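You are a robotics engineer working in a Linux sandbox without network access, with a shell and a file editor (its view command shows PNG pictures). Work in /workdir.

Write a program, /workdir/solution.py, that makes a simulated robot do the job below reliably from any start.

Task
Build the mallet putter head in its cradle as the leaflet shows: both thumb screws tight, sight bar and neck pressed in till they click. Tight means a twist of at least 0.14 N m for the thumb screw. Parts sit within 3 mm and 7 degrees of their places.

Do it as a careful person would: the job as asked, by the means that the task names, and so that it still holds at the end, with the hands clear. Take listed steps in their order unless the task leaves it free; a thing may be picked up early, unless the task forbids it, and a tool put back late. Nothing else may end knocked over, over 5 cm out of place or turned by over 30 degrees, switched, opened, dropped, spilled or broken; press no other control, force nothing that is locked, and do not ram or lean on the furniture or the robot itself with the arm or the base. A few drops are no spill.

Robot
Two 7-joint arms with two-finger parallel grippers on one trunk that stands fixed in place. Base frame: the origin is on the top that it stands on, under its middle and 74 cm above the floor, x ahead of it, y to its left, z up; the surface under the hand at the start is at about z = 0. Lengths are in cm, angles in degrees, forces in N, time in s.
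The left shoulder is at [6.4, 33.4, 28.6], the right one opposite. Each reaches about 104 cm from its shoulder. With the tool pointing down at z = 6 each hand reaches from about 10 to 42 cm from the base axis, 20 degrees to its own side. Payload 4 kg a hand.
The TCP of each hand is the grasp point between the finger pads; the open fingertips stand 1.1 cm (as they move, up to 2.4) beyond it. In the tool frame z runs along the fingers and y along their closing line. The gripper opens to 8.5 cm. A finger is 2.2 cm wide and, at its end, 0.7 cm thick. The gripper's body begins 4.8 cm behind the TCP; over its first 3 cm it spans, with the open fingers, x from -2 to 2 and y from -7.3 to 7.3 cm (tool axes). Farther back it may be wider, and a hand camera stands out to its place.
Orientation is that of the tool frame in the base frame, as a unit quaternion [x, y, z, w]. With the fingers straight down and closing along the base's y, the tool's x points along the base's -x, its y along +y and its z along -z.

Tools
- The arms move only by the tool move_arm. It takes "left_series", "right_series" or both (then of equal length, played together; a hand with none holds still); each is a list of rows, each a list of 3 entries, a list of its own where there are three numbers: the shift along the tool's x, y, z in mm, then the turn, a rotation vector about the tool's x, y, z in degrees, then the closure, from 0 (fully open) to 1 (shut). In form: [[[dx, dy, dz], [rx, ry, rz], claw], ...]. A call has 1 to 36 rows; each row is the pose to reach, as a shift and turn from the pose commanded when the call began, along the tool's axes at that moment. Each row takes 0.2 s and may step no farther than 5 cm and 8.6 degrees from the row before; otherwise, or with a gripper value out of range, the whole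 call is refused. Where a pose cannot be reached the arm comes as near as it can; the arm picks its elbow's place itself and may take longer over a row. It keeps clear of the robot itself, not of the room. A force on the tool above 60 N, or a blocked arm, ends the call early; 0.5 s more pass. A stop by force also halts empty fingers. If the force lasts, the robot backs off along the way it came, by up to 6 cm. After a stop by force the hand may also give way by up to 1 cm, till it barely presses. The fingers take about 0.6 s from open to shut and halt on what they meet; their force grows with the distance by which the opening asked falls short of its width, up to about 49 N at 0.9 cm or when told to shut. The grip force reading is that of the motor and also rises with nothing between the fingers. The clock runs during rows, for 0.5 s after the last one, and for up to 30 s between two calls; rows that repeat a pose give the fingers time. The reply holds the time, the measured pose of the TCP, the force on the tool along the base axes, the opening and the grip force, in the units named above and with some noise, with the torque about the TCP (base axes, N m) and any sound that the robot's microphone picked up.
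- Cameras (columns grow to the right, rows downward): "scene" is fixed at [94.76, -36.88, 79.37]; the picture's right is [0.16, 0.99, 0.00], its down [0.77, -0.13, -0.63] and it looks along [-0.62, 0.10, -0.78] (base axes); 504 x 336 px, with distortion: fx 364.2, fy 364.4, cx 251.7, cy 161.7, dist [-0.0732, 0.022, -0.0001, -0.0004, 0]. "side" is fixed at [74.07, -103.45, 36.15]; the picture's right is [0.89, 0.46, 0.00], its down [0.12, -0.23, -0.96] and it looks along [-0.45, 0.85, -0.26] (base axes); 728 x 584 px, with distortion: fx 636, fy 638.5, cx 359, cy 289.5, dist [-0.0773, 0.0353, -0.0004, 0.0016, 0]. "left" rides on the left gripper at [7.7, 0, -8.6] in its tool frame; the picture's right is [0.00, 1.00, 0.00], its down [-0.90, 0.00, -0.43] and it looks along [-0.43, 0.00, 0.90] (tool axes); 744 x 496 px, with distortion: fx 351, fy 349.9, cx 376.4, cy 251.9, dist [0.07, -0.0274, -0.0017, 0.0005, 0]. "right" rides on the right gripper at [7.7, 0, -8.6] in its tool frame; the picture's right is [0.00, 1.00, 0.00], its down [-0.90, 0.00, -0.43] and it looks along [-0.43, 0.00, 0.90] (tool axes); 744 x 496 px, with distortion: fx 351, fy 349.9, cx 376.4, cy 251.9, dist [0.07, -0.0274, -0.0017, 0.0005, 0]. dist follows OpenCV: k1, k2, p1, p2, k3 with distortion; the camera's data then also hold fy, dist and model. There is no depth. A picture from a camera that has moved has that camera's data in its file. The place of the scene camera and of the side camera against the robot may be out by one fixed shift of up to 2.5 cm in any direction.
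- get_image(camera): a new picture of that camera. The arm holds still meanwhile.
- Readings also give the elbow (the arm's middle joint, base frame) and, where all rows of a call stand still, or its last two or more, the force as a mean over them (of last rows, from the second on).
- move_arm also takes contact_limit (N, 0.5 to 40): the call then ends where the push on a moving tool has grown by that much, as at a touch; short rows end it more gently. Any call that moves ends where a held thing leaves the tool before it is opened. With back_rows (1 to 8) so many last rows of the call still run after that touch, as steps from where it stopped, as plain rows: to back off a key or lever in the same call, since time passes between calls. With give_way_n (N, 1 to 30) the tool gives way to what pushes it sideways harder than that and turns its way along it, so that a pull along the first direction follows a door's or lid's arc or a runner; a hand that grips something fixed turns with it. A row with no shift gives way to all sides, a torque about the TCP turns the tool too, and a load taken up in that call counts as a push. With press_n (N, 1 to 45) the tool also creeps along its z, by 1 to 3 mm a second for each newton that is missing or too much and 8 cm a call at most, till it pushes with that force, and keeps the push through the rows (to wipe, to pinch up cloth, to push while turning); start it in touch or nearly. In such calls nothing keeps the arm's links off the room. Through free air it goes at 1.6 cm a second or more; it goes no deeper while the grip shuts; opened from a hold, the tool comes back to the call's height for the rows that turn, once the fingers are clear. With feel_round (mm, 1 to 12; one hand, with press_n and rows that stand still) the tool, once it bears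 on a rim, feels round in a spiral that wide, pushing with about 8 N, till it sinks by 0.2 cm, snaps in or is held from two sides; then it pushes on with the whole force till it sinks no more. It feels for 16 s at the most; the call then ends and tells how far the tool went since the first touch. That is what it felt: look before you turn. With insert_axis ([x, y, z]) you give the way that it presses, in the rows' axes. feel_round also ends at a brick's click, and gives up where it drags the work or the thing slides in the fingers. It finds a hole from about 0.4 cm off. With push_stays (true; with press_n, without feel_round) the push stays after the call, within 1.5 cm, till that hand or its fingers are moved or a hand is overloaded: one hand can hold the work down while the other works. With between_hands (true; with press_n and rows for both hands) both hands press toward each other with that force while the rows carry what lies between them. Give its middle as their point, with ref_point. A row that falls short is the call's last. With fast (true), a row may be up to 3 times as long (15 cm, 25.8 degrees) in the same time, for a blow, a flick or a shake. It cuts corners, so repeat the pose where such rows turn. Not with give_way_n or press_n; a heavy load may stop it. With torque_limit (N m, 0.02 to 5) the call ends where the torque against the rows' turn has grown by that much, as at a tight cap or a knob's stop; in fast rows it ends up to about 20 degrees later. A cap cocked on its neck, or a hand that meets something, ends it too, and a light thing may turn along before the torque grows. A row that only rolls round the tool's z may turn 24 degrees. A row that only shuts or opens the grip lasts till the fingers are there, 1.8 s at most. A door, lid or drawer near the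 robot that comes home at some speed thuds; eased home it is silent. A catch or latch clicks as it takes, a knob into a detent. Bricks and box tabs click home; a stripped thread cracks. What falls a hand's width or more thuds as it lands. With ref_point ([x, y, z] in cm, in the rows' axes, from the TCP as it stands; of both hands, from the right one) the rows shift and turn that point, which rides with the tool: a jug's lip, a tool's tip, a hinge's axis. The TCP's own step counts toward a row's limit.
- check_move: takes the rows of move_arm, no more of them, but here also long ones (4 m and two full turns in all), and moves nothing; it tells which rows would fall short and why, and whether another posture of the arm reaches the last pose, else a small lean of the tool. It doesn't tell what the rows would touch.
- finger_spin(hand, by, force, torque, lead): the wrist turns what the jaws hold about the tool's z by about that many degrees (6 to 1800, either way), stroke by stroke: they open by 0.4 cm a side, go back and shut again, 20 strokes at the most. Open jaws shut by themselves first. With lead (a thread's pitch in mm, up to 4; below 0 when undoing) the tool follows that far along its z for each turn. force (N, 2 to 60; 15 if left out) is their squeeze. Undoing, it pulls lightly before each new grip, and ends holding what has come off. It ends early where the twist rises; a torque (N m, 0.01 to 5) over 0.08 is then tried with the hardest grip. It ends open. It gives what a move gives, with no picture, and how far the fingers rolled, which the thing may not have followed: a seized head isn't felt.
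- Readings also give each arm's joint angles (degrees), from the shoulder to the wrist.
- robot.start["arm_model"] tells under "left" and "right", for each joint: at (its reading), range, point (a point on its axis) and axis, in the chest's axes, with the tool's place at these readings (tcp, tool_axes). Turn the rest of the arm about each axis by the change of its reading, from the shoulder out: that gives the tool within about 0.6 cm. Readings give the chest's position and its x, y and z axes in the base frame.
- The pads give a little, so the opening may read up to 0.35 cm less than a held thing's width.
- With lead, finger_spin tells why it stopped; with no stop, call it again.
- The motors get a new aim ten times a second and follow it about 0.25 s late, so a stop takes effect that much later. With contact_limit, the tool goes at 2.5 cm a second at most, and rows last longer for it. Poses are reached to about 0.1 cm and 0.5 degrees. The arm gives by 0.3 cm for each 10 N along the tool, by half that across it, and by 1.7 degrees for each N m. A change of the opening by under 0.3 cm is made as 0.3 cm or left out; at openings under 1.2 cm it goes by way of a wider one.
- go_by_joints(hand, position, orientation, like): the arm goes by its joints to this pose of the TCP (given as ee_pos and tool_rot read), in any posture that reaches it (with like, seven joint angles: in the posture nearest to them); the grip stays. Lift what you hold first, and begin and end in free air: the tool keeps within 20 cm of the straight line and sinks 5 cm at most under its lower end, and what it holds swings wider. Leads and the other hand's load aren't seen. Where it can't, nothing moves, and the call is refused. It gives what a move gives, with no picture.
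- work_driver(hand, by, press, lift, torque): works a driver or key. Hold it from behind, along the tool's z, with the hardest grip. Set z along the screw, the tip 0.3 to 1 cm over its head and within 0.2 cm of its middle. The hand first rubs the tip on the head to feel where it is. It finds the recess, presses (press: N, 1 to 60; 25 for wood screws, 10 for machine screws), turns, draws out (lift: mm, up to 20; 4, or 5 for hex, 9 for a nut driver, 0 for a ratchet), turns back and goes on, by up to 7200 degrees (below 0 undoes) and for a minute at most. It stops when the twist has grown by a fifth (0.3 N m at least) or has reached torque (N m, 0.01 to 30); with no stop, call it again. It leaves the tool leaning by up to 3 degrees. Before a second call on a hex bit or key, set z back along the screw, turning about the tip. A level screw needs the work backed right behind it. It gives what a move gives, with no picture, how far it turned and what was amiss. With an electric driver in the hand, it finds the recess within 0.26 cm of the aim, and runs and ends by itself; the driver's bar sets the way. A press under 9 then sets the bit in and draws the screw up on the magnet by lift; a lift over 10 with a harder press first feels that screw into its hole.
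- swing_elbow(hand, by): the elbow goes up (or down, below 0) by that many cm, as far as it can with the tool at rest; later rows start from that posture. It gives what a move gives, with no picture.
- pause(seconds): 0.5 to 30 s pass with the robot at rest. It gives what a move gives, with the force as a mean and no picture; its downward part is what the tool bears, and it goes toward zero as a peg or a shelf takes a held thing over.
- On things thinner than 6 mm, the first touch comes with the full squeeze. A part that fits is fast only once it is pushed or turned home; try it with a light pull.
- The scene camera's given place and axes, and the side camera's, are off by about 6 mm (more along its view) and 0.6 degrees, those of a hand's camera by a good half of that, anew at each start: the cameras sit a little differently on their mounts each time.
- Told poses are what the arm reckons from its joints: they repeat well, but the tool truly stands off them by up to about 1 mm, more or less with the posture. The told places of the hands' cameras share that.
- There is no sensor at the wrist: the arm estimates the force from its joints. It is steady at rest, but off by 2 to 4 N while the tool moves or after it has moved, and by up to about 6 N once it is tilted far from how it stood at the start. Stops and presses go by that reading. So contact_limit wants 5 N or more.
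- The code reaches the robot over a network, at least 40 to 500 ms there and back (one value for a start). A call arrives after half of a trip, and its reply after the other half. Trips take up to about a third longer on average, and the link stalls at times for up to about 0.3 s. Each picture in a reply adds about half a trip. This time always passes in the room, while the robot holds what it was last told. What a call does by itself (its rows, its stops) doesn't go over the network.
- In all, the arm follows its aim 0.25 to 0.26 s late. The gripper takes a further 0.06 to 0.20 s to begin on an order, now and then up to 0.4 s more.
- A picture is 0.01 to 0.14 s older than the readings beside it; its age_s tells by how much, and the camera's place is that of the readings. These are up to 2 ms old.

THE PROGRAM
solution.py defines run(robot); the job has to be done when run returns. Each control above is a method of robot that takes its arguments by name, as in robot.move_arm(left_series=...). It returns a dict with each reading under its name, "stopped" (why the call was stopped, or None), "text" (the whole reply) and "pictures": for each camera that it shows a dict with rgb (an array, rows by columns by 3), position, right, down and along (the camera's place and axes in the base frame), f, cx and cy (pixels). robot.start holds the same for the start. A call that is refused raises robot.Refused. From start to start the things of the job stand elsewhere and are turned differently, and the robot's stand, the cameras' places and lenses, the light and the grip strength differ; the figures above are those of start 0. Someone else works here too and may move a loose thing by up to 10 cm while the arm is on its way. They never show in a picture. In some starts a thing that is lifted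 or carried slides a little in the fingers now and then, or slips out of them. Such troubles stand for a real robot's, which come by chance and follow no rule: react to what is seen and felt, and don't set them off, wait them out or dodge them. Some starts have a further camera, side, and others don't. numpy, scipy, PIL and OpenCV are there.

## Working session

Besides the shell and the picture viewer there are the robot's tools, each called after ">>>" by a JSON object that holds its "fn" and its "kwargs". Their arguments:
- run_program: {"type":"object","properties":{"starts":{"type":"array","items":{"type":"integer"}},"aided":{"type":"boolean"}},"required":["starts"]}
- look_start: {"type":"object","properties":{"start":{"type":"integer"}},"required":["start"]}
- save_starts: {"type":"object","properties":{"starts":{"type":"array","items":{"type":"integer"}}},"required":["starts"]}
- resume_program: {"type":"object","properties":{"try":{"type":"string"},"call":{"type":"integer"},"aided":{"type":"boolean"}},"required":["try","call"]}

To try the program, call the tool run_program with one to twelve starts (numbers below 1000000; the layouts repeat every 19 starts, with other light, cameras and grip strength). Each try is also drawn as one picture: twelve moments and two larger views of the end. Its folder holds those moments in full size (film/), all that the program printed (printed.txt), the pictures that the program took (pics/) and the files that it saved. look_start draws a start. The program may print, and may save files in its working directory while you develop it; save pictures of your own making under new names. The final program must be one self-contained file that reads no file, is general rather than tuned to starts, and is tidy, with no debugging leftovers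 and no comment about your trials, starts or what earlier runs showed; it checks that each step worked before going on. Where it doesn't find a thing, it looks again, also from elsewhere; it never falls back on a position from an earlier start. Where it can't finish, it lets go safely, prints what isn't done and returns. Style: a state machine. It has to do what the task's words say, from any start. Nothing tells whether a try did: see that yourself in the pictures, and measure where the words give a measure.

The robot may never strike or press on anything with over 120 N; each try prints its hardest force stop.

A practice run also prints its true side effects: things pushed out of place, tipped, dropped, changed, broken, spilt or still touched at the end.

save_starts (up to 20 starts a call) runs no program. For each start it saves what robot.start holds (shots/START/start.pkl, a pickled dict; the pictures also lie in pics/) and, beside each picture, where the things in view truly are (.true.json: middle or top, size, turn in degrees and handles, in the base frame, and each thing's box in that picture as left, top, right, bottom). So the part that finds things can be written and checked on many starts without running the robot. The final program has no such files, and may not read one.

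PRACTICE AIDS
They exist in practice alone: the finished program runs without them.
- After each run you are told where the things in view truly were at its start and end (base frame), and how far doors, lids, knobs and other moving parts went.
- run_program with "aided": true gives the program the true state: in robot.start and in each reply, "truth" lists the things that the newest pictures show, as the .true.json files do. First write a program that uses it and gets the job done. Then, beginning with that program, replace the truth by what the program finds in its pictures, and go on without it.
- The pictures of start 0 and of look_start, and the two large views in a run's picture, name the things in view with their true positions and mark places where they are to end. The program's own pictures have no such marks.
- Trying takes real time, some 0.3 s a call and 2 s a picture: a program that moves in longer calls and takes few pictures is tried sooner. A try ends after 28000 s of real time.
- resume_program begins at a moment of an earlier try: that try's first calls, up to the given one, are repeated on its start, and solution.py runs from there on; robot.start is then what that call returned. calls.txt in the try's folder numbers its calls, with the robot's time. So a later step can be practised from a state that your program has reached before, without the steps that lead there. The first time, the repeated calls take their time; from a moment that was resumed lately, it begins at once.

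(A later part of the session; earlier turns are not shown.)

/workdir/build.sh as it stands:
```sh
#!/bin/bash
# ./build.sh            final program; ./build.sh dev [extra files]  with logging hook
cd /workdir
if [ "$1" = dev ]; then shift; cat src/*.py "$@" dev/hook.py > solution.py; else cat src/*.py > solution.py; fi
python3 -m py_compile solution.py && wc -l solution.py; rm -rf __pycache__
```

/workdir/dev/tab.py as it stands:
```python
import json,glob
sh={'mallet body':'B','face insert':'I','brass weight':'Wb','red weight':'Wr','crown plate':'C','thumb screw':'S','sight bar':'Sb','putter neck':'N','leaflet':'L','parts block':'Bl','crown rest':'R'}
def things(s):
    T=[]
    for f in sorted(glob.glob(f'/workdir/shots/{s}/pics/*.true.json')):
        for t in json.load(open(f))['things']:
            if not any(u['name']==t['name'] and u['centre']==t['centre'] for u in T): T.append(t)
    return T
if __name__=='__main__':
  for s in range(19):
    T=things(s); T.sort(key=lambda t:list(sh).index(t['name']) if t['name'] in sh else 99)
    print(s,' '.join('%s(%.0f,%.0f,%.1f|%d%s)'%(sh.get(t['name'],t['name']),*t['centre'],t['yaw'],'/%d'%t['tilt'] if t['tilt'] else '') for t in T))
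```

```bash
cd /workdir && cat dev/hook.py dev/p2.py
```

```text
# ---- dev hook: logs every call ----
import pickle as _pk, time as _tm, traceback as _tb, os as _os
_T = []
def _P(p): return '[%.2f %.2f %.2f|y%.1f t%.1f]' % (*p[:3, 3], yaw_of(p), tilt_of(p))
def _D(a, b):
    d = inverse(a) @ b; return '(%+.2f %+.2f %+.2f|%+.1f %+.1f %+.1f)' % (*d[:3, 3], *rotation_vector(d[:3, :3]))
def _note(*a): _T.append(' '.join(str(x) for x in a))
class Spy:
    def __init__(s, robot):
        s._r = robot; s.start = robot.start; s.Refused = robot.Refused; s.log = []; s.t0 = _tm.time(); s.wall = 0.
    def __getattr__(s, name):
        def f(**kw):
            t = _tm.time()
            try: r = getattr(s._r, name)(**kw)
            except s.Refused as e: _note('   REFUSED', name, str(e)[:300]); raise
            s.wall += _tm.time() - t
            e = dict(r)
            if e.get('pictures'): e['pictures'] = {k: {**p, 'rgb': p.get('png') or cv2.imencode('.png', np.asarray(p['rgb']))[1].tobytes()} for k, p in e['pictures'].items()}
            s.log.append((name, kw, e)); h = 'left' if 'left_series' in kw or 'left' in (kw.get('hand'), kw.get('camera')) else 'right'
            extra = [l for l in r.get('text', '').split('\n') if l and not l.startswith(('left', 'right', 'time', 'chest'))]
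            opts = {k: v for k, v in kw.items() if 'series' not in k and k != 'insert_axis'}
            if name == 'get_image': _note('   #%d pic' % len(s.log))
            elif name == 'check_move':
                if 'fall short' in r['text']: _note('   #%d check' % len(s.log), r['text'][:300])
            elif opts or extra or r.get('stopped'):
                _note('   #%d' % len(s.log), name, opts, 'z%.2f' % r[h + '_ee_pos'][2], 'F', r[h + '_force'], 'o', r[h + '_opening'], 'STOP' if r.get('stopped') else '', ' '.join(extra)[:420])
            return r
        return f
    def dump(s):
        st = dict(s.start); st['pictures'] = {k: {**p, 'rgb': cv2.imencode('.png', np.asarray(p['rgb']))[1].tobytes()} for k, p in st['pictures'].items()}
        if not _os.environ.get('REPLAY'):
            blob = _pk.dumps([('start', {}, st)] + s.log); open('trace.txt', 'w').write('\n'.join(_T) + '\n')
            for k in range(0, len(blob), 25000000): open('log.pk' + ('.%02d' % (k // 25000000)), 'wb').write(blob[k:k + 25000000])
        print('calls', len(s.log), 'real %.0f s, of which robot %.0f s' % (_tm.time() - s.t0, s.wall))
_fit = fit_edges
def fit_edges(things, views, spread, reaches, others=(), axes=np.eye(3), lens=None):
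    before = things[0].pose if things else None
    r = _fit(things, views, spread, reaches, others, axes, lens)
    import sys; who = sys._getframe(1).f_code.co_name; who2 = sys._getframe(2).f_code.co_name
    if things and (who == 'anchor' or who2 in ('approach', '__init__')):
        A = pose_of(axes, things[0].centre); B = before @ inverse(things[0].pose) @ A
        _note('   fit', who, things[0].kind.name, '%.2f' % r.mean(), _D(B, A))
    return r
_measure = Search.measure
def _meas(self, pose, spread, error):
    t = _measure(self, pose, spread, error)
    if error == 0.2: _note('   seat', t.kind.name, '%.2f/%.2f' % (t.edges, t.colour), _D(pose, t.pose))
    return t
Search.measure = _meas
_hsup = Hold.support; _HF = []
def _hs(self, *a): t = _hsup(self, *a); _HF.append(t); return t
Hold.support = _hs
_bears = View.bears_out
def _bo(self, *a): r = _bears(self, *a); _note('   bears %.2f' % r); return r
View.bears_out = _bo
_follow = Hold.follow
def _fol(self, view, k):
    b = self.pose; del _HF[:]; _follow(self, view, k)
    _note('   follow n%d firm %.1f slid %.1f' % (len(self.imprint.points), _HF[-2], _HF[-1]), _D(np.eye(4), inverse(self.pads) @ self.pose @ inverse(b) @ self.pads))
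Hold.follow = _fol
_plan = Planner.plan; _COST = [0]
def _pl(self, *a): r = _plan(self, *a); _COST[0] = '%.1f n%d' % (self.cost, len(r)) if r else '-'; return r
Planner.plan = _pl
def _jobrun(job):
    state = job.survey; _print = print; said = []
    def _say(*a):
        _note('>>', *a)
        if not str(a[0]).startswith('Done'): said.append(' '.join(a))
    globals()['print'] = _say
    try:
        while state:
            name = state.__name__; _note(name.upper(), 't=%.0f' % job.rig.arms[0].readings['time']); state = state()
            if name in ('inspect', 'locate', 'search'):
                for th in job.scene.things if name == 'inspect' else [job.part] if name == 'locate' else []: _note('   ', th.kind.name, _P(th.pose), '%.2f/%.2f s%.0f' % (th.edges, th.colour, th.scale), 'LOOSE' if th.spread is LOOSE else '')
                if job.scene.missing(): _note('    missing', [k.name for k in job.scene.missing()])
            if name == 'plan' and job.transfer:
                tr = job.transfer; _note('    %s w%.1f seat=%s cost %s pick' % (tr.arm.side, tr.grip.width, tr.to_seat, _COST[0]), tr.arm.chain.to_polar(tr.pick).round(), 'place', tr.arm.chain.to_polar(tr.place).round(), _P(tr.goal))
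            if name == 'align': _note('    place z %.2f' % job.transfer.place[2, 3])
            if name == 'fasten' and job.target is not None: _note('    target z %.2f' % job.target[2, 3])
            if _STOP and _STOP(job, name): break
    finally:
        globals()['print'] = _print
        _print(len(said) - 1, 'setbacks:', ' | '.join(t.split(': ', 1)[-1][:60] for t in said[:-1][:6]), '\n', said[-1][:150] if said else '')
_STOP = None
Job.run = _jobrun
_run = run
def run(robot):
    spy = Spy(robot)
    try: _run(spy)
    except Exception: print(_tb.format_exc()[-900:])
    finally: spy.dump()
"""planner test: scene from a survey log (small parts set to their true way up), Fake arms, no vision"""
import sys; sys.path.insert(0,'/workdir/dev')
from dv import *
from tab import things
import dv
def setup(run):
    log=loadlog(run); vs=replay_views(run)
    for side in('left','right'): calibrate_by_pads([v for v in vs[:4] if v.side==side])
    f=Fake(log[0][2]); job=Job(f); rig=job.rig; sc=job.scene
    class V: eye=np.zeros(3)
    rig.look=lambda arm:V
    for arm in rig.arms: rig.rise(arm)
    for arm,i in zip(rig.arms,(-1,1)): assert rig.travel(arm,arm.chain.from_polar((31,i*25,31,0,0,0)),floor=28)
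    find_things(sc,vs[:4]); sc.first(CRADLE).seated=True
    T=[u for u in things(int(run.split('start')[1])%19) if u['name']=='thumb screw']
    for t in sc.all(SCREW):
        u=min(T,key=lambda u:np.linalg.norm(t.centre-u['centre']))
        if u['tilt'] in(0,180): t.pose=shift(*u['centre'][:2])@SCREW.rests[2*(u['tilt']==180)]
    for arm in rig.arms: job.rig.choose_parking(arm)
    return job,f
_plan=Planner.plan; C=[0]
def pl(self,*a): r=_plan(self,*a); C[0]=self.cost if r else 0; return r
Planner.plan=pl
def test(run):
    job,f=setup(run); rig=job.rig; sc=job.scene; out=[]; t0=time.time(); n=0; dv.print=lambda *a:None
    while job.steps and n<26:
        n+=1
        if job.choose()!=job.locate: out.append('(no %s)'%job.steps.pop(0).kind.name); job.sights=[]; continue
        d=job.draft(job.part,job.aside); rig.look_at(job.part.centre,20,d and d.arm,d and d.pick) or out.append('NOLOOK')
        t=time.time(); st=job.plan()
        if st!=job.approach:
            if job.aside: st=job.plan()
            if st!=job.approach: out.append('FAIL '+job.part.kind.name+P(job.part.pose)); job.steps.pop(0); continue
        tr=job.transfer; arm=job.arm=tr.arm; rig.park(rig.other(arm)); arm.set_opening(rig.widest_opening(tr.pick,tr.grip.width))
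        ok=rig.travel(arm,hover_of(tr.pick)); arm.move([tr.pick]); arm.move([raised(tr.pick,3)]); arm.asked=tr.grip.width
        ok2=rig.travel(arm,tr.above_goal(),tr.balls(),[job.part]); arm.move([tr.place]); arm.move([hover_of(tr.place)])
        job.part.pose=job.seat() if tr.to_seat else tr.goal; rig.eyes=[]
        nm=job.part.kind.name.split()[-1][:5] if 'weight' not in job.part.kind.name else job.part.kind.name[:3]
        if not(tr.to_seat and C[0]<2.5 and ok and ok2 and lean_of(tr.place)<5): out.append('%s%s:%s%s %d/%d c%.1f%s%s'%('*' if job.aside else '',nm,arm.side[0].upper(),'' if tr.to_seat else '>(%.0f,%.0f,t%.0f)'%(*tr.goal[:2,3],tilt_of(tr.goal)),lean_of(tr.pick),lean_of(tr.place),C[0],' %.0fs'%(time.time()-t) if time.time()-t>8 else '','' if ok and ok2 else ' NOTRAVEL'))
        if tr.to_seat:
            job.part.seated=True; rig.look_at(sc.first(CRADLE).centre,23,arm) or out.append('NOCHECK')
            if job.step.proud:
                job.anchor=lambda v:None
                if job.fasten()==job.check: out.append('NOFASTEN')
            job.steps.pop(0)
    print(run[4:],'sim %.0f cpu %.0f'%(f.r['time'],time.time()-t0),' | '.join(out),flush=True)
if __name__=='__main__':
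  for r in sys.argv[1:]: test(r if '_' in r else f'008_start{r}')
```

```bash
cd /workdir && export OMP_NUM_THREADS=1 OPENBLAS_NUM_THREADS=1 && cp -r src tmp/src_v5 && ./build.sh dev && (timeout 500 python3 dev/p2.py 19 20 21 22 23 > tmp/p2a.txt 2>&1 & timeout 500 python3 dev/p2.py 24 26 27 30 31 > tmp/p2b.txt 2>&1; wait); cat tmp/p2a.txt tmp/p2b.txt
```

```text
2461 solution.py
start19 sim 275 cpu 59 *bra:L>(32,-6,t0) 0/0 c3.5 | screw:R>(31,-6,t0) 60/30 c8.6 | neck:L>(55,-35,t0) 45/44 c9.8
start20 sim 280 cpu 42 *red:L>(39,-15,t0) 0/0 c3.7 | *bra:L>(11,-8,t90) 0/0 c7.2 | bra:L>(-2,-11,t0) 45/45 c10.2 | bar:R 0/0 c2.7 | neck:L>(-5,-15,t90) 0/0 c15.3 | neck:L>(29,-30,t0) 45/44 c9.9
start21 sim 253 cpu 17 *bar:L>(33,-3,t0) 0/0 c4.4 | inser:R 15/14 c3.7 | bra:L 14/14 c3.9 | neck:R 29/60 c11.2
start22 sim 300 cpu 27 *bra:L>(35,5,t0) 0/0 c3.5 | red:L 14/14 c4.9 | screw:R 42/14 c4.5 | bar:L 16/14 c3.8 | neck:L>(8,-16,t90) 0/0 c14.4 | neck:L>(36,-42,t0) 45/44 c9.0
start23 sim 216 cpu 16 bar:R 0/0 c2.6 | neck:R 45/44 c7.7
start24 sim 205 cpu 50 inser:L 0/0 c3.1 | screw:R>(39,-42,t90) 60/30 c16.3 | screw:R 59/30 c6.9 | bar:R 15/14 c3.8
start26 sim 256 cpu 45 *red:L>(41,-18,t0) 0/0 c3.6 | *bra:L>(39,-11,t0) 0/0 c4.2 | *bra:L>(32,-14,t0) 0/0 c4.2 | inser:R 30/29 c6.2 | bra:L 0/0 c2.6 | screw:L 30/29 c6.3 | (no sight bar) | neck:R 44/45 c8.6
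start27 sim 311 cpu 77 inser:R 0/0 c2.6 | red:L>(43,-18,t90) 0/0 c14.8 | red:L>(43,-17,t0) 59/30 c9.6 | red:L>(16,-6,t90) 0/0 c13.5 | red:L>(15,-6,t0) 59/30 c9.6 | screw:R>(34,6,t90) 60/30 c16.3 | screw:R>(37,7,t0) 29/59 c7.4 | screw:L 30/29 c5.6 | (no sight bar) | neck:L>(32,-40,t0) 44/44 c9.6
start30 sim 250 cpu 28 bra:R>(37,-42,t0) 45/45 c10.1 | red:L 14/14 c2.8 | screw:R 14/15 c1.6 NOTRAVEL | bar:R 15/15 c4.3 | neck:L>(59,-38,t0) 44/44 c10.8 NOTRAVEL
start31 sim 288 cpu 44 *bar:L>(39,-4,t0) 0/0 c4.4 | *bra:L>(31,3,t90) 0/0 c8.1 | inser:R 15/14 c3.8 | bra:L 14/14 c4.7 | bra:L>(31,2,t90) 0/0 c12.9 | bra:L>(32,3,t0) 59/30 c9.6 | red:L 14/14 c3.1 | neck:R 29/60 c9.9
```

```bash
cd /workdir && cat src/40_find.py src/55_scene.py | head -460
```

```text
# ------------------------------------------------------------------------------------------------
# The scene: what stands where
# ------------------------------------------------------------------------------------------------

WORK_DEPTH = 38.0
CELL = 0.35
TABLE = np.stack(np.meshgrid(np.arange(-12, 82, CELL), np.arange(-72, 62, CELL)), -1)
NECK_BERTHS = [flat(*BLOCK_SOCKET, 0.2, yaw) for yaw in (0, 90, 180, 270)]
BERTHS = {INSERT: [shift(*BLOCK_SLOT, 0.2)],
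          NECK: [berth @ shift(z=0.6) @ turn(*lean) @ shift(z=-0.6)
                 for berth in NECK_BERTHS for lean in ((0, 0), (5, 0), (4, 4))],
          SCREW: [shift(*place, 0.3) for place in BLOCK_HOLES]}


def lifted(points, heights):
    return np.concatenate([points, np.broadcast_to(heights, points.shape[:-1])[..., None]], -1)


def sharpest(views, point, count):
    """The views that show a point largest."""
    views = [view for view in views if view.shows(view.project(point))]
    return sorted(views, key=lambda view: np.linalg.norm(view.eye - point))[:count]


def blobs(image, size):
    return cv2.GaussianBlur(image, (0, 0), size) - cv2.GaussianBlur(image, (0, 0), 2 * size)


class Scene:
    """The things on the table, as far as they are known.  phantoms: those that were not there
    when they were looked at again.  bases: where the arms stand on it."""

    def __init__(self):
        self.things, self.phantoms, self.bases = [], [], []
        self.table = np.zeros(TABLE.shape[:2], bool)
        self.mat = np.zeros(TABLE.shape[:2], np.float32)

    def all(self, kind):
        return [thing for thing in self.things if thing.kind is kind]

    def first(self, kind):
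        return next(iter(self.all(kind)), None)

    def missing(self):
        return [kind for kind, count in STOCK.items() if len(self.all(kind)) < count]

    def wanted(self, kind):
        """How many of the kind are still to be seen clearly."""
        return STOCK[kind] - sum(thing.seated or thing.score > CLEAR for thing in self.all(kind))

    def loose(self):
        return [thing for thing in self.things if thing.kind.pinches and not thing.seated]

    def refutes(self, reading):
        """Whether a dim reading is no better than one there that has proved false."""
        return any(phantom.kind is reading.kind and np.linalg.norm(phantom.centre - reading.centre) < 2
                   and reading.score < CLEAR and reading.scale < 1.1 * phantom.scale
                   for phantom in self.phantoms)

    def around(self, thing, reach):
        return [other for other in self.things if other is not thing and other.kind is not LEAFLET
                and np.linalg.norm(other.centre - thing.centre)
                < other.solid.radius + thing.solid.radius + reach]

    def depth(self, points):
        """How far points are behind the cradle, towards the wall."""
        cradle = self.first(CRADLE)
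        return apply(inverse(cradle.pose), points)[..., 1] if cradle else np.zeros(points.shape[:-1])

    def height(self, places, kind):
        """How high the things that could carry one of this kind stand at the places (x, y)."""
        heights = np.zeros(places.shape[:-1])
        carriers = CARRIERS[:CARRIERS.index(kind) if kind in CARRIERS else None]
        for thing in self.things:
            if thing.seated or thing.kind in carriers and not thing.held:
                near = np.linalg.norm(places - thing.centre[:2], axis=-1) < thing.solid.radius
                if near.any():
                    back = inverse(thing.pose)
                    starts = apply(back, lifted(places[near], 20.0))
                    drop = thing.solid.hit(starts, np.tile(-back[:3, 2], (len(starts), 1)))
                    heights[near] = np.maximum(heights[near], 20 - drop)
        return heights

    def gap(self, balls, ignore=()):
        """For each set of balls (pose, ball, 4), the least gap to the table and what is on it.
        Gaps over 2 count as 2; tall things and the wall behind the leaflet get a margin."""
        centres, radii = balls[..., :3].reshape(-1, 3), balls[..., 3].reshape(-1)
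        gaps = np.minimum(centres[:, 2] - radii, 2.0)
        solids = [(thing.solid, thing.pose, 1.5 if thing.kind is LEAFLET else 0.0)
                  for thing in self.things if thing not in ignore]
        for solid, pose, margin in solids + [(POLE, np.eye(4), 0.7)]:
            corners = apply(pose, solid.corners)
            near = np.flatnonzero(centres[:, 2] - radii < corners[:, 2].max() + 2 + margin)
            for axis in (0, 1):
                reach = radii[near] + 2 + margin
                near = near[(centres[near, axis] + reach > corners[:, axis].min())
                            & (centres[near, axis] - reach < corners[:, axis].max())]
            if len(near):
                distance = solid.distance(apply(inverse(pose), centres[near]))
                gaps[near] = np.minimum(gaps[near], distance - radii[near] - margin)
        gaps = np.minimum(gaps, WORK_DEPTH - self.depth(centres) - radii)
        return gaps.reshape(balls.shape[:2]).min(1)

    def note_mat(self, views):
        """Keeps track of the cells where the bare mat shows.  The table is convex, and reaches as
        far as its mat has been seen."""
        votes = sum(sample(np.where(view.coloured("mat"), 1, -1).astype(np.float32) * view.clear,
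                           view.project(lifted(TABLE, 0.0))) for view in views)
        self.mat = np.where(np.abs(votes) > 0.5, 0.6 * self.mat + votes, self.mat)
        cells = cv2.erode((votes > 0.5).astype(np.uint8), np.ones((7, 7), np.uint8)) | self.table
        if cells.any():
            self.table = cv2.fillConvexPoly(cells, cv2.convexHull(cv2.findNonZero(cells)), 1) > 0

    def room(self, but):
        """For each cell of the table, how far it is to anything but that thing and the bare mat."""
        def fill(prisms, pose, value):
            for prism in prisms:
                outline = (apply(pose, prism.corners)[:, :2] - TABLE[0, 0]) / CELL
                cv2.fillConvexPoly(bare, cv2.convexHull(np.rint(outline).astype(np.int32)), value)

        bare = cv2.medianBlur((self.table & (self.mat >= 0)).astype(np.uint8), 5)
        fill([rod(but.solid.radius + 1, 0, 1)], shift(*but.centre), 1)
        fill(POLE.add[:2], np.eye(4), 0)
        for thing in self.things:
            if thing is not but:
                fill(thing.solid.add, thing.pose, 0)
        return CELL * cv2.distanceTransform(bare, cv2.DIST_L2, 5)

    def evidence(self, view, colour, but=None):
        """For each pixel 1 if it has the colour, -1 if it has another, and 0 if that tells
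        nothing.  What known things show of themselves never counts for the colour."""
        plain = np.where(view.coloured(colour), 1, -1).astype(np.float32)
        evidence = plain.copy()
        for thing in sorted(self.things, key=lambda thing: CARRIERS.index(thing.kind) if thing.kind in CARRIERS else 9):
            cover = view.silhouette(thing.solid, thing.pose)
            if thing is but or not cover.any():
                continue
            area = cv2.dilate(cover, np.ones((17, 17) if thing.kind is LEAFLET else (5, 5), np.uint8)) > 0
            own = area & view.coloured(thing.kind.colour)
            if thing.kind is CRADLE:
                top = view.silhouette(Solid(CRADLE.solid.add[:1]), thing.pose) > 0
                grey, light = view.coloured("steel"), view.colours[1]
                evidence[area & grey & ~top] = 0
                evidence[top & grey & (light < np.median(light[cover > 0]) + 0.45)] = -1
            elif thing.kind is BODY:
                evidence[own & (plain > 0)] = 0
            elif thing.kind in CARRIERS:
                evidence[cover > 0] = plain[cover > 0]
                evidence[own] = -1
            else:
                evidence[area if thing.kind is LEAFLET else own] = 0
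        return evidence * view.clear


class Search:
    """Looks for things of one kind in some views; but: a known thing that is sought anew."""

    def __init__(self, scene, kind, views, but=None):
        self.scene, self.kind, self.views, self.but = scene, kind, views, but
        self.evidence = {view: scene.evidence(view, kind.colour, but) for view in views}

    def places(self):
        """Where there is about the right amount of the kind's colour, likeliest first."""
        kind = self.kind
        points = lifted(TABLE, self.scene.height(TABLE, kind) + kind.size[2].clip(0, 2) * 0.6)
        total, weights = np.zeros(TABLE.shape[:2]), np.full(TABLE.shape[:2], 1e-9)
        for view, evidence in self.evidence.items():
            values = sample(evidence, view.project(points))
            weight = np.abs(values) * (40 / np.linalg.norm(points - view.eye, axis=-1)) ** 4
            total, weights = total + weight * (values > 0), weights + weight
        size = max(0.4 * kind.solid.radius, 0.7) / CELL
        footprint = np.zeros((101, 101), np.float32)
        for prism in kind.solid.add:
            outline = apply(kind.rests[0], prism.corners)[:, :2] / CELL + 50
            cv2.fillConvexPoly(footprint, cv2.convexHull(np.rint(outline).astype(np.int32)), 1)
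        response = blobs((total / weights).astype(np.float32), size) / blobs(footprint, size).max()
        peaks = response >= cv2.dilate(response, np.ones((2 * int(size) + 1,) * 2, np.uint8))
        peaks &= (response > 0.25) & (weights > 0.1) & self.scene.table & (self.scene.depth(points) < 28)
        for base in self.scene.bases:
            peaks &= np.linalg.norm(TABLE - base[:2], axis=-1) > 6.5
        return TABLE[peaks][np.argsort(np.abs(np.log(response[peaks])))]

    def outline_match(self, pose, views, patches, place, cell):
        """How well the outline of the thing, shifted to its best place, matches the patches of
        colour that the views show round the place; and the pose so shifted.  Grey sides count
        for little, as they may mirror the mat."""
        height, total = apply(pose, self.kind.solid.centre)[2], 0
        for view, patch in zip(views, patches):
            whole, top = np.zeros((2, 45, 45), np.uint8)
            for prism in self.kind.solid.add:
                rays = apply(pose, prism.corners) - view.eye
                shadow = view.eye + rays * (height - view.eye[2]) / rays[:, 2:]
                outline = np.rint(16 * ((shadow[:, :2] - place) / cell + 22)).astype(np.int32)
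                cv2.fillConvexPoly(whole, cv2.convexHull(outline), 1, shift=4)
                cv2.fillConvexPoly(top, cv2.convexHull(outline[rays[:, 2] >= np.median(rays[:, 2])]), 1, shift=4)
            inside = top + 0.2 * whole if self.kind.grey else whole
            ring = cv2.dilate(whole, np.ones((5, 5), np.uint8)) - whole
            template = (inside / inside.sum() - ring / ring.sum()).astype(np.float32)
            total = total + cv2.matchTemplate(patch, template, cv2.TM_CCORR) / len(views) / 2
        _, score, _, best = cv2.minMaxLoc(total)
        return score, shift(*cell * (np.array(best) - 9)) @ pose

    def outlines(self, place, count):
        """The resting poses near a place whose outlines match the colour best; each way of lying
        gets its turn before a second guess at another."""
        kind, cell = self.kind, self.kind.solid.radius / 13
        offsets = cell * np.stack(np.meshgrid(*[np.arange(-31, 32)] * 2), -1)
        ground = self.scene.height(place + offsets[23:40:4, 23:40:4], kind).round(1)
        levels = np.unique(np.quantile(ground, (0.1, 0.6, 1), method="nearest"))
        views, ranked = sharpest(self.views, np.r_[place, 1.0], 2), []
        for level, rest in itertools.product(levels if views else (), kind.rests):
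            points = lifted(place + offsets, level + apply(rest, kind.solid.centre)[2])
            patches = [sample(self.evidence[view], view.project(points)) for view in views]
            matches = [self.outline_match(flat(*place, level, yaw) @ rest, views, patches, place, cell)
                       for yaw in kind.yaws(rest, 12)]
            chosen = []
            for score, pose in sorted(matches, key=lambda match: -match[0]):
                if score > 0.3 and len(chosen) < 4 and all(kind.mismatch(pose, other)[1] > 25 for other in chosen):
                    ranked.append((score - 0.06 * len(chosen), pose))
                    chosen.append(pose)
        ranked.sort(key=lambda match: -match[0])
        return [pose for score, pose in ranked[:count] if score > ranked[0][0] - 0.3]

    def leaning(self, pose):
        """The pose, lowered on to whatever is under it so that its middle comes lowest."""
        centre = apply(pose, self.kind.solid.centre)
        points = apply(pose, self.kind.balls[:, :3]) - centre
        ground = self.scene.height(centre[:2] + 0.9 * points[:, :2], self.kind)
        height, slope_x, slope_y = linprog(
            [1, 0, 0], -np.c_[np.ones(len(points)), points[:, :2]], points[:, 2] - ground,
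            bounds=[(0, None), (-0.7, 0.7), (-0.7, 0.7)]).x
        lean = swung(shift(*centre[:2], height), 2, (-slope_x, -slope_y, 1))
        return lean @ shift(*-centre) @ pose

    def grounded(self, pose, eye):
        """The pose, moved along the line of sight till it touches what is under it."""
        centre, points = apply(pose, self.kind.solid.centre), apply(pose, self.kind.balls[:, :3])
        ground = self.scene.height(0.1 * centre[:2] + 0.9 * points[:, :2], self.kind)
        return shift(*(centre - eye) * (points[:, 2] - ground).min() / (eye - centre)[2]) @ pose

    def tipped(self, thing, lean):
        """The thing's pose if it shows in the same place, but leans by these angles."""
        middle = shift(*thing.solid.centre)
        eye = min((view.eye for view in self.views), key=lambda eye: np.linalg.norm(eye - thing.centre))
        return self.grounded(thing.pose @ middle @ turn(*lean) @ inverse(middle), eye)

    def agreement(self, pose, views, others):
        """How well the colour fills the outline of the thing at this pose, and ends there."""
        inner, outer = [], []
        for view in views:
            pixels = view.project(apply(pose, self.kind.solid.corners))
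            low, high = pixels.min(0), pixels.max(0)
            step = max((high - low).max() / 40, 1.0)
            grid = np.stack(np.meshgrid(*[np.arange(a - 4 * step, b + 4 * step, step)
                                          for a, b in zip(low, high)]), -1)
            rays = view.rays(grid)
            depths = [thing.solid.hit(apply(inverse(thing.pose), view.eye[None]),
                                      rays @ thing.pose[:3, :3]).reshape(grid.shape[:2])
                      for thing in [Thing(self.kind, pose)] + others]
            inside = np.isfinite(depths[0]) & (depths[0] <= np.min(depths, axis=0) + 0.1)
            near = cv2.dilate(inside.astype(np.uint8), np.ones((7, 7), np.uint8)) > 0
            values = sample(self.evidence[view], grid)
            over = view.eye + depths[0][inside, None] * rays[inside.ravel()] + 0.1 * UP
            upward = np.clip(10 * self.kind.solid.distance(apply(inverse(pose), over)), 0.2, 1)
            inner.append(np.maximum(values[inside], -upward if self.kind.grey else -1))
            outer.append(values[near & np.isinf(depths[0])])
        inner, outer = np.concatenate(inner), np.concatenate(outer)
        return (inner.sum() / (0.7 * np.abs(inner).sum() + 0.3 * len(inner) + 1)
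                - outer.sum() / (0.7 * np.abs(outer).sum() + 0.3 * len(outer) + 1)) / 2

    def measure(self, pose, spread, error):
        """The thing near a pose that may be off by so many cm, fitted to the edges and rated."""
        thing = Thing(self.kind, pose, spread)
        views = sharpest(self.views, thing.centre, 3)
        if views:
            others = [other for other in self.scene.around(thing, 0.5) if other is not self.but]
            thing.scale = views[0].scale(thing.centre)
            thing.matches = fit_edges([thing], views, spread, reaches_for(error, thing.scale), others)
            if spread is LOOSE:
                thing.pose = self.grounded(thing.pose, views[0].eye)
                thing.matches = fit_edges([thing], views, (0.5, 0.5, 0.04, 3, 3, 5), (3, 2, 2), others)
            shown = max(view.share_shown(thing) for view in views)
            thing.colour = self.agreement(thing.pose, views, others) * np.interp(shown, (0.3, 0.75), (0, 1))
        return thing

    def in_berths(self, place=None):
        """Readings of the holes of the parts block that are meant for the kind, or of those near a place."""
        block = self.scene.first(BLOCK)
        poses = [block.pose @ berth for berth in BERTHS.get(self.kind, ())] if block else []
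        return [self.measure(pose, SHAKY if self.kind is NECK else FIRM, 0.4) for pose in poses
                if place is None or np.linalg.norm(pose[:2, 3] - place) < self.kind.solid.radius]

    def examine(self, place):
        """The best reading of what lies at a place."""
        kind, error = self.kind, 0.25 + 0.09 * self.kind.solid.radius
        best = max(self.in_berths(place) + [Thing(kind, shift(*place))], key=lambda thing: thing.merit)
        if best.score > SURE:
            return best
        found = [self.measure(pose, FIRM, error) for pose in self.outlines(place, 4 if kind in CARRIERS else 9)]
        found.sort(key=lambda thing: -thing.merit)
        best = max(found[:1] + [best], key=lambda thing: thing.merit)
        if kind.pinches and found:
            usual = [thing for thing in found if thing.usual][:1]
            starts = [pose for thing in dict.fromkeys(found[:2] + usual) for pose in [self.leaning(thing.pose)]
                      if kind.mismatch(pose, thing.pose)[1] > 6]
            if kind is BAR and best.edges < 0.75:
                starts += [self.tipped(thing, lean) for thing in usual
                           for lean in ((0, 25), (0, -25), (15, 0), (-15, 0))]
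            for pose in starts + [best.pose] * (kind in (CROWN, BAR)):
                thing = self.measure(pose, LOOSE, error)
                if thing.merit > best.merit + (0.02 if kind is CROWN else 0.04):
                    best = thing
        return best

    def candidates(self, wanted):
        """Readings of the likely places, till enough of them are beyond doubt."""
        found = self.in_berths()
        for place in self.places()[:wanted + 8]:
            sure = [thing for thing in found if thing.score > SURE]
            if len(sure) >= wanted:
                break
            if not any(np.linalg.norm(thing.centre[:2] - place) < self.kind.solid.radius for thing in sure):
                found.append(self.examine(place))
        return [thing for thing in found if thing.score > LIKELY]


def find_things(scene, views):
    """Adds to the scene the missing things that the views show, large ones first.  A thing that
    has been seen only dimly gives way to a better find."""
    scene.note_mat(views)
    groups = [[kind] for kind in CARRIERS] + [[kind for kind in STOCK if kind not in CARRIERS]]
    for kinds in groups:
        found = [thing for kind in kinds if scene.wanted(kind)
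                 for thing in Search(scene, kind, views).candidates(scene.wanted(kind))]
        added = []
        for thing in sorted(found, key=lambda thing: -thing.score - 0.01 * thing.solid.radius):
            if scene.refutes(thing) or any(thing.overlaps(other) for other in added + scene.all(thing.kind)):
                continue
            if thing.kind not in scene.missing():
                weakest = min(scene.all(thing.kind), key=lambda other: other.score + other.seated)
                if weakest.seated or weakest.score > min(CLEAR, thing.score - 0.05):
                    continue
                scene.things.remove(weakest)
            added.append(thing)
            scene.things.append(thing)
        if kinds == [CRADLE]:
            if CRADLE in scene.missing():
                return
            if not scene.first(LEAFLET):
                scene.things.append(find_leaflet(scene, views))


def review_things(scene, views, point):
    """Measures anew the loose things round a point, and forgets those that are not there."""
    view = views[-1]
    for thing in sorted(scene.things, key=lambda thing: -thing.solid.radius):
        if (thing.seated or thing.held or thing.kind is LEAFLET or view.share_shown(thing) < 0.7
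                or not view.shows(view.project(thing.centre))
                or np.linalg.norm(thing.centre - point) > 15 + thing.solid.radius):
            continue
        search = Search(scene, thing.kind, views, thing)
        fresh = search.measure(thing.pose, thing.spread, 0.4)
        if fresh.score < SURE or fresh.scale > 1.25 * thing.scale:
            fresh = max(fresh, search.examine(thing.centre[:2]), key=lambda reading: reading.merit)
        if fresh.score < LIKELY:
            thing.scale = view.scale(thing.centre)
            scene.things.remove(thing)
            scene.phantoms.append(thing)
        elif fresh.scale > 0.8 * thing.scale or np.linalg.norm(fresh.centre - thing.centre) > 0.5:
            thing.adopt(fresh)


class Imprint:
    """The edges of a thing just where one picture shows them, and where it does not, as the model
    has them.  It stands in for the thing's solid."""

    def __init__(self, thing, view, others, centre):
        points, pixels, normals = view.model_edges(thing.solid, thing.pose)
        offsets, strength = view.find_edges(pixels, normals, 2.5)
        world = apply(thing.pose, points)
        plain = (edge_trust(strength) > 0.3) & ~view.hidden(world, others)
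        pixels = pixels + (plain * offsets)[:, None] * normals
        depths = np.linalg.norm(world - view.eye, axis=1)[:, None]
        here, beside = (apply(inverse(thing.pose), view.eye + depths * view.rays(at))
                        for at in (pixels, pixels + normals[:, ::-1] * (-1, 1)))
        self.points, self.tangents, self.centre = here, unit(beside - here), centre

    def visible_edges(self, _):
        return self.points, self.tangents


class Hold:
    """A part in the fingers.  pose: the part's in the tool frame."""

    def __init__(self, kind, pose, view, others):
        """view: a picture taken as the jaws have just shut.  others: things that may hide the part."""
        self.kind, self.pads = kind, shift(z=tip_reach(view.opening) - 0.4)
        part = self.fit(kind.solid, pose, view, (0.15, 0.03, 0.04, 1, 2, 1), others)
        self.pose = inverse(view.tool) @ part.pose
        self.imprint = Imprint(part, view, others, (inverse(self.pose) @ self.pads)[:3, 3])

    def fit(self, solid, pose, view, spread, others=()):
        part = Thing(self.kind, view.tool @ pose)
        part.solid = solid
        fit_edges([part], [view], spread, reaches_for(0.2, view.scale(part.centre)), others, view.tool[:3, :3])
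        return part

    def support(self, part, view, doubt):
        """How many points of the imprint the picture bears out at the part's pose, less a doubt
        about a long slide.  Edges that run along the pads tell little about that."""
        _, pixels, normals = view.model_edges(self.imprint, part.pose)
        distance, angle = difference(inverse(self.pose) @ self.pads, inverse(part.pose) @ view.tool @ self.pads)
        return (view.match_edges(pixels, normals, 1.6) @ (0.15 + np.abs(normals[:, 1]))
                - doubt * ((distance / 0.4) ** 2 + (angle / 8) ** 2))

    def follow(self, view, knocked):
        """Finds out from a later picture whether the part has slid between the pads, and how.
        That takes less proof when the part has knocked against something."""
        doubt, widest = (0.25, 20) if knocked else (1.0, 10)
        starts = [self.pads @ shift(*-drop * view.tool[2, :3] * (1, 0, 1)) @ turn(y=angle) @ inverse(self.pads)
                  @ self.pose for drop in (0, 0.3, -0.3 if knocked else 0.6) for angle in range(-widest, widest + 1, 5)]
        firm = self.fit(self.imprint, self.pose, view, (0.02, 0.02, 0.02, 0.3, 0.3, 0.3))
        slid = max((self.fit(self.imprint, start, view, (0.12, 0.02, 0.25, 1, 5, 1)) for start in starts),
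                   key=lambda part: self.support(part, view, doubt))
        held = self.support(firm, view, 0.0)
        if self.support(slid, view, doubt) > held + doubt * (2 + 0.05 * held):
            self.pose = inverse(view.tool) @ slid.pose


def find_leaflet(scene, views):
    """The leaflet stands behind the cradle: print within the rim of its front, and none without."""
    front = shift(y=-9.65) @ turn(x=-27.6)
    along, up = np.linspace(-20, 20, 15), np.linspace(1, 22, 6)
    inside = apply(front, [(x, 0, 0.8) for x in along] + [(x, 0, z) for x in (-20.2, 20.2) for z in up])
    outside = np.vstack([[(x, -10.8, 0) for x in along],
                         apply(front, [(x, 0, z) for x in (-22, 22) for z in up])])
    points, signs = np.vstack([inside, outside]), np.repeat([1, -1], len(inside))
    maps = [(view, scene.evidence(view, "print")) for view in views]
    cradle = scene.first(CRADLE).pose

    def rate(guesses):
        world = carried([cradle @ flat(x, y, 0, yaw) for x, y, yaw in guesses], np.c_[points, signs])
        return sum(sample(evidence, view.project(world[..., :3])) @ signs for view, evidence in maps)

    x, y, yaw = climb(rate, (-30, 15, -30), (30, 40, 30), (3, 0.8, 2))
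    return Thing(LEAFLET, cradle @ flat(x, y, 0, yaw))


# ------------------------------------------------------------------------------------------------
# Keeping clear of things
# ------------------------------------------------------------------------------------------------

def ball_gap(balls, others):
    """The least gap between balls (pose, ball, 4) and others (the same, or one set for all)."""
    others = others.reshape((-1,) + others.shape[-2:])
    squares = ((balls[..., :3] ** 2).sum(-1)[:, :, None] + (others[..., :3] ** 2).sum(-1)[:, None]
               - 2 * balls[..., :3] @ others[..., :3].transpose(0, 2, 1))
    gaps = np.sqrt(np.maximum(squares, 0)) - balls[:, :, None, 3] - others[:, None, :, 3]
```

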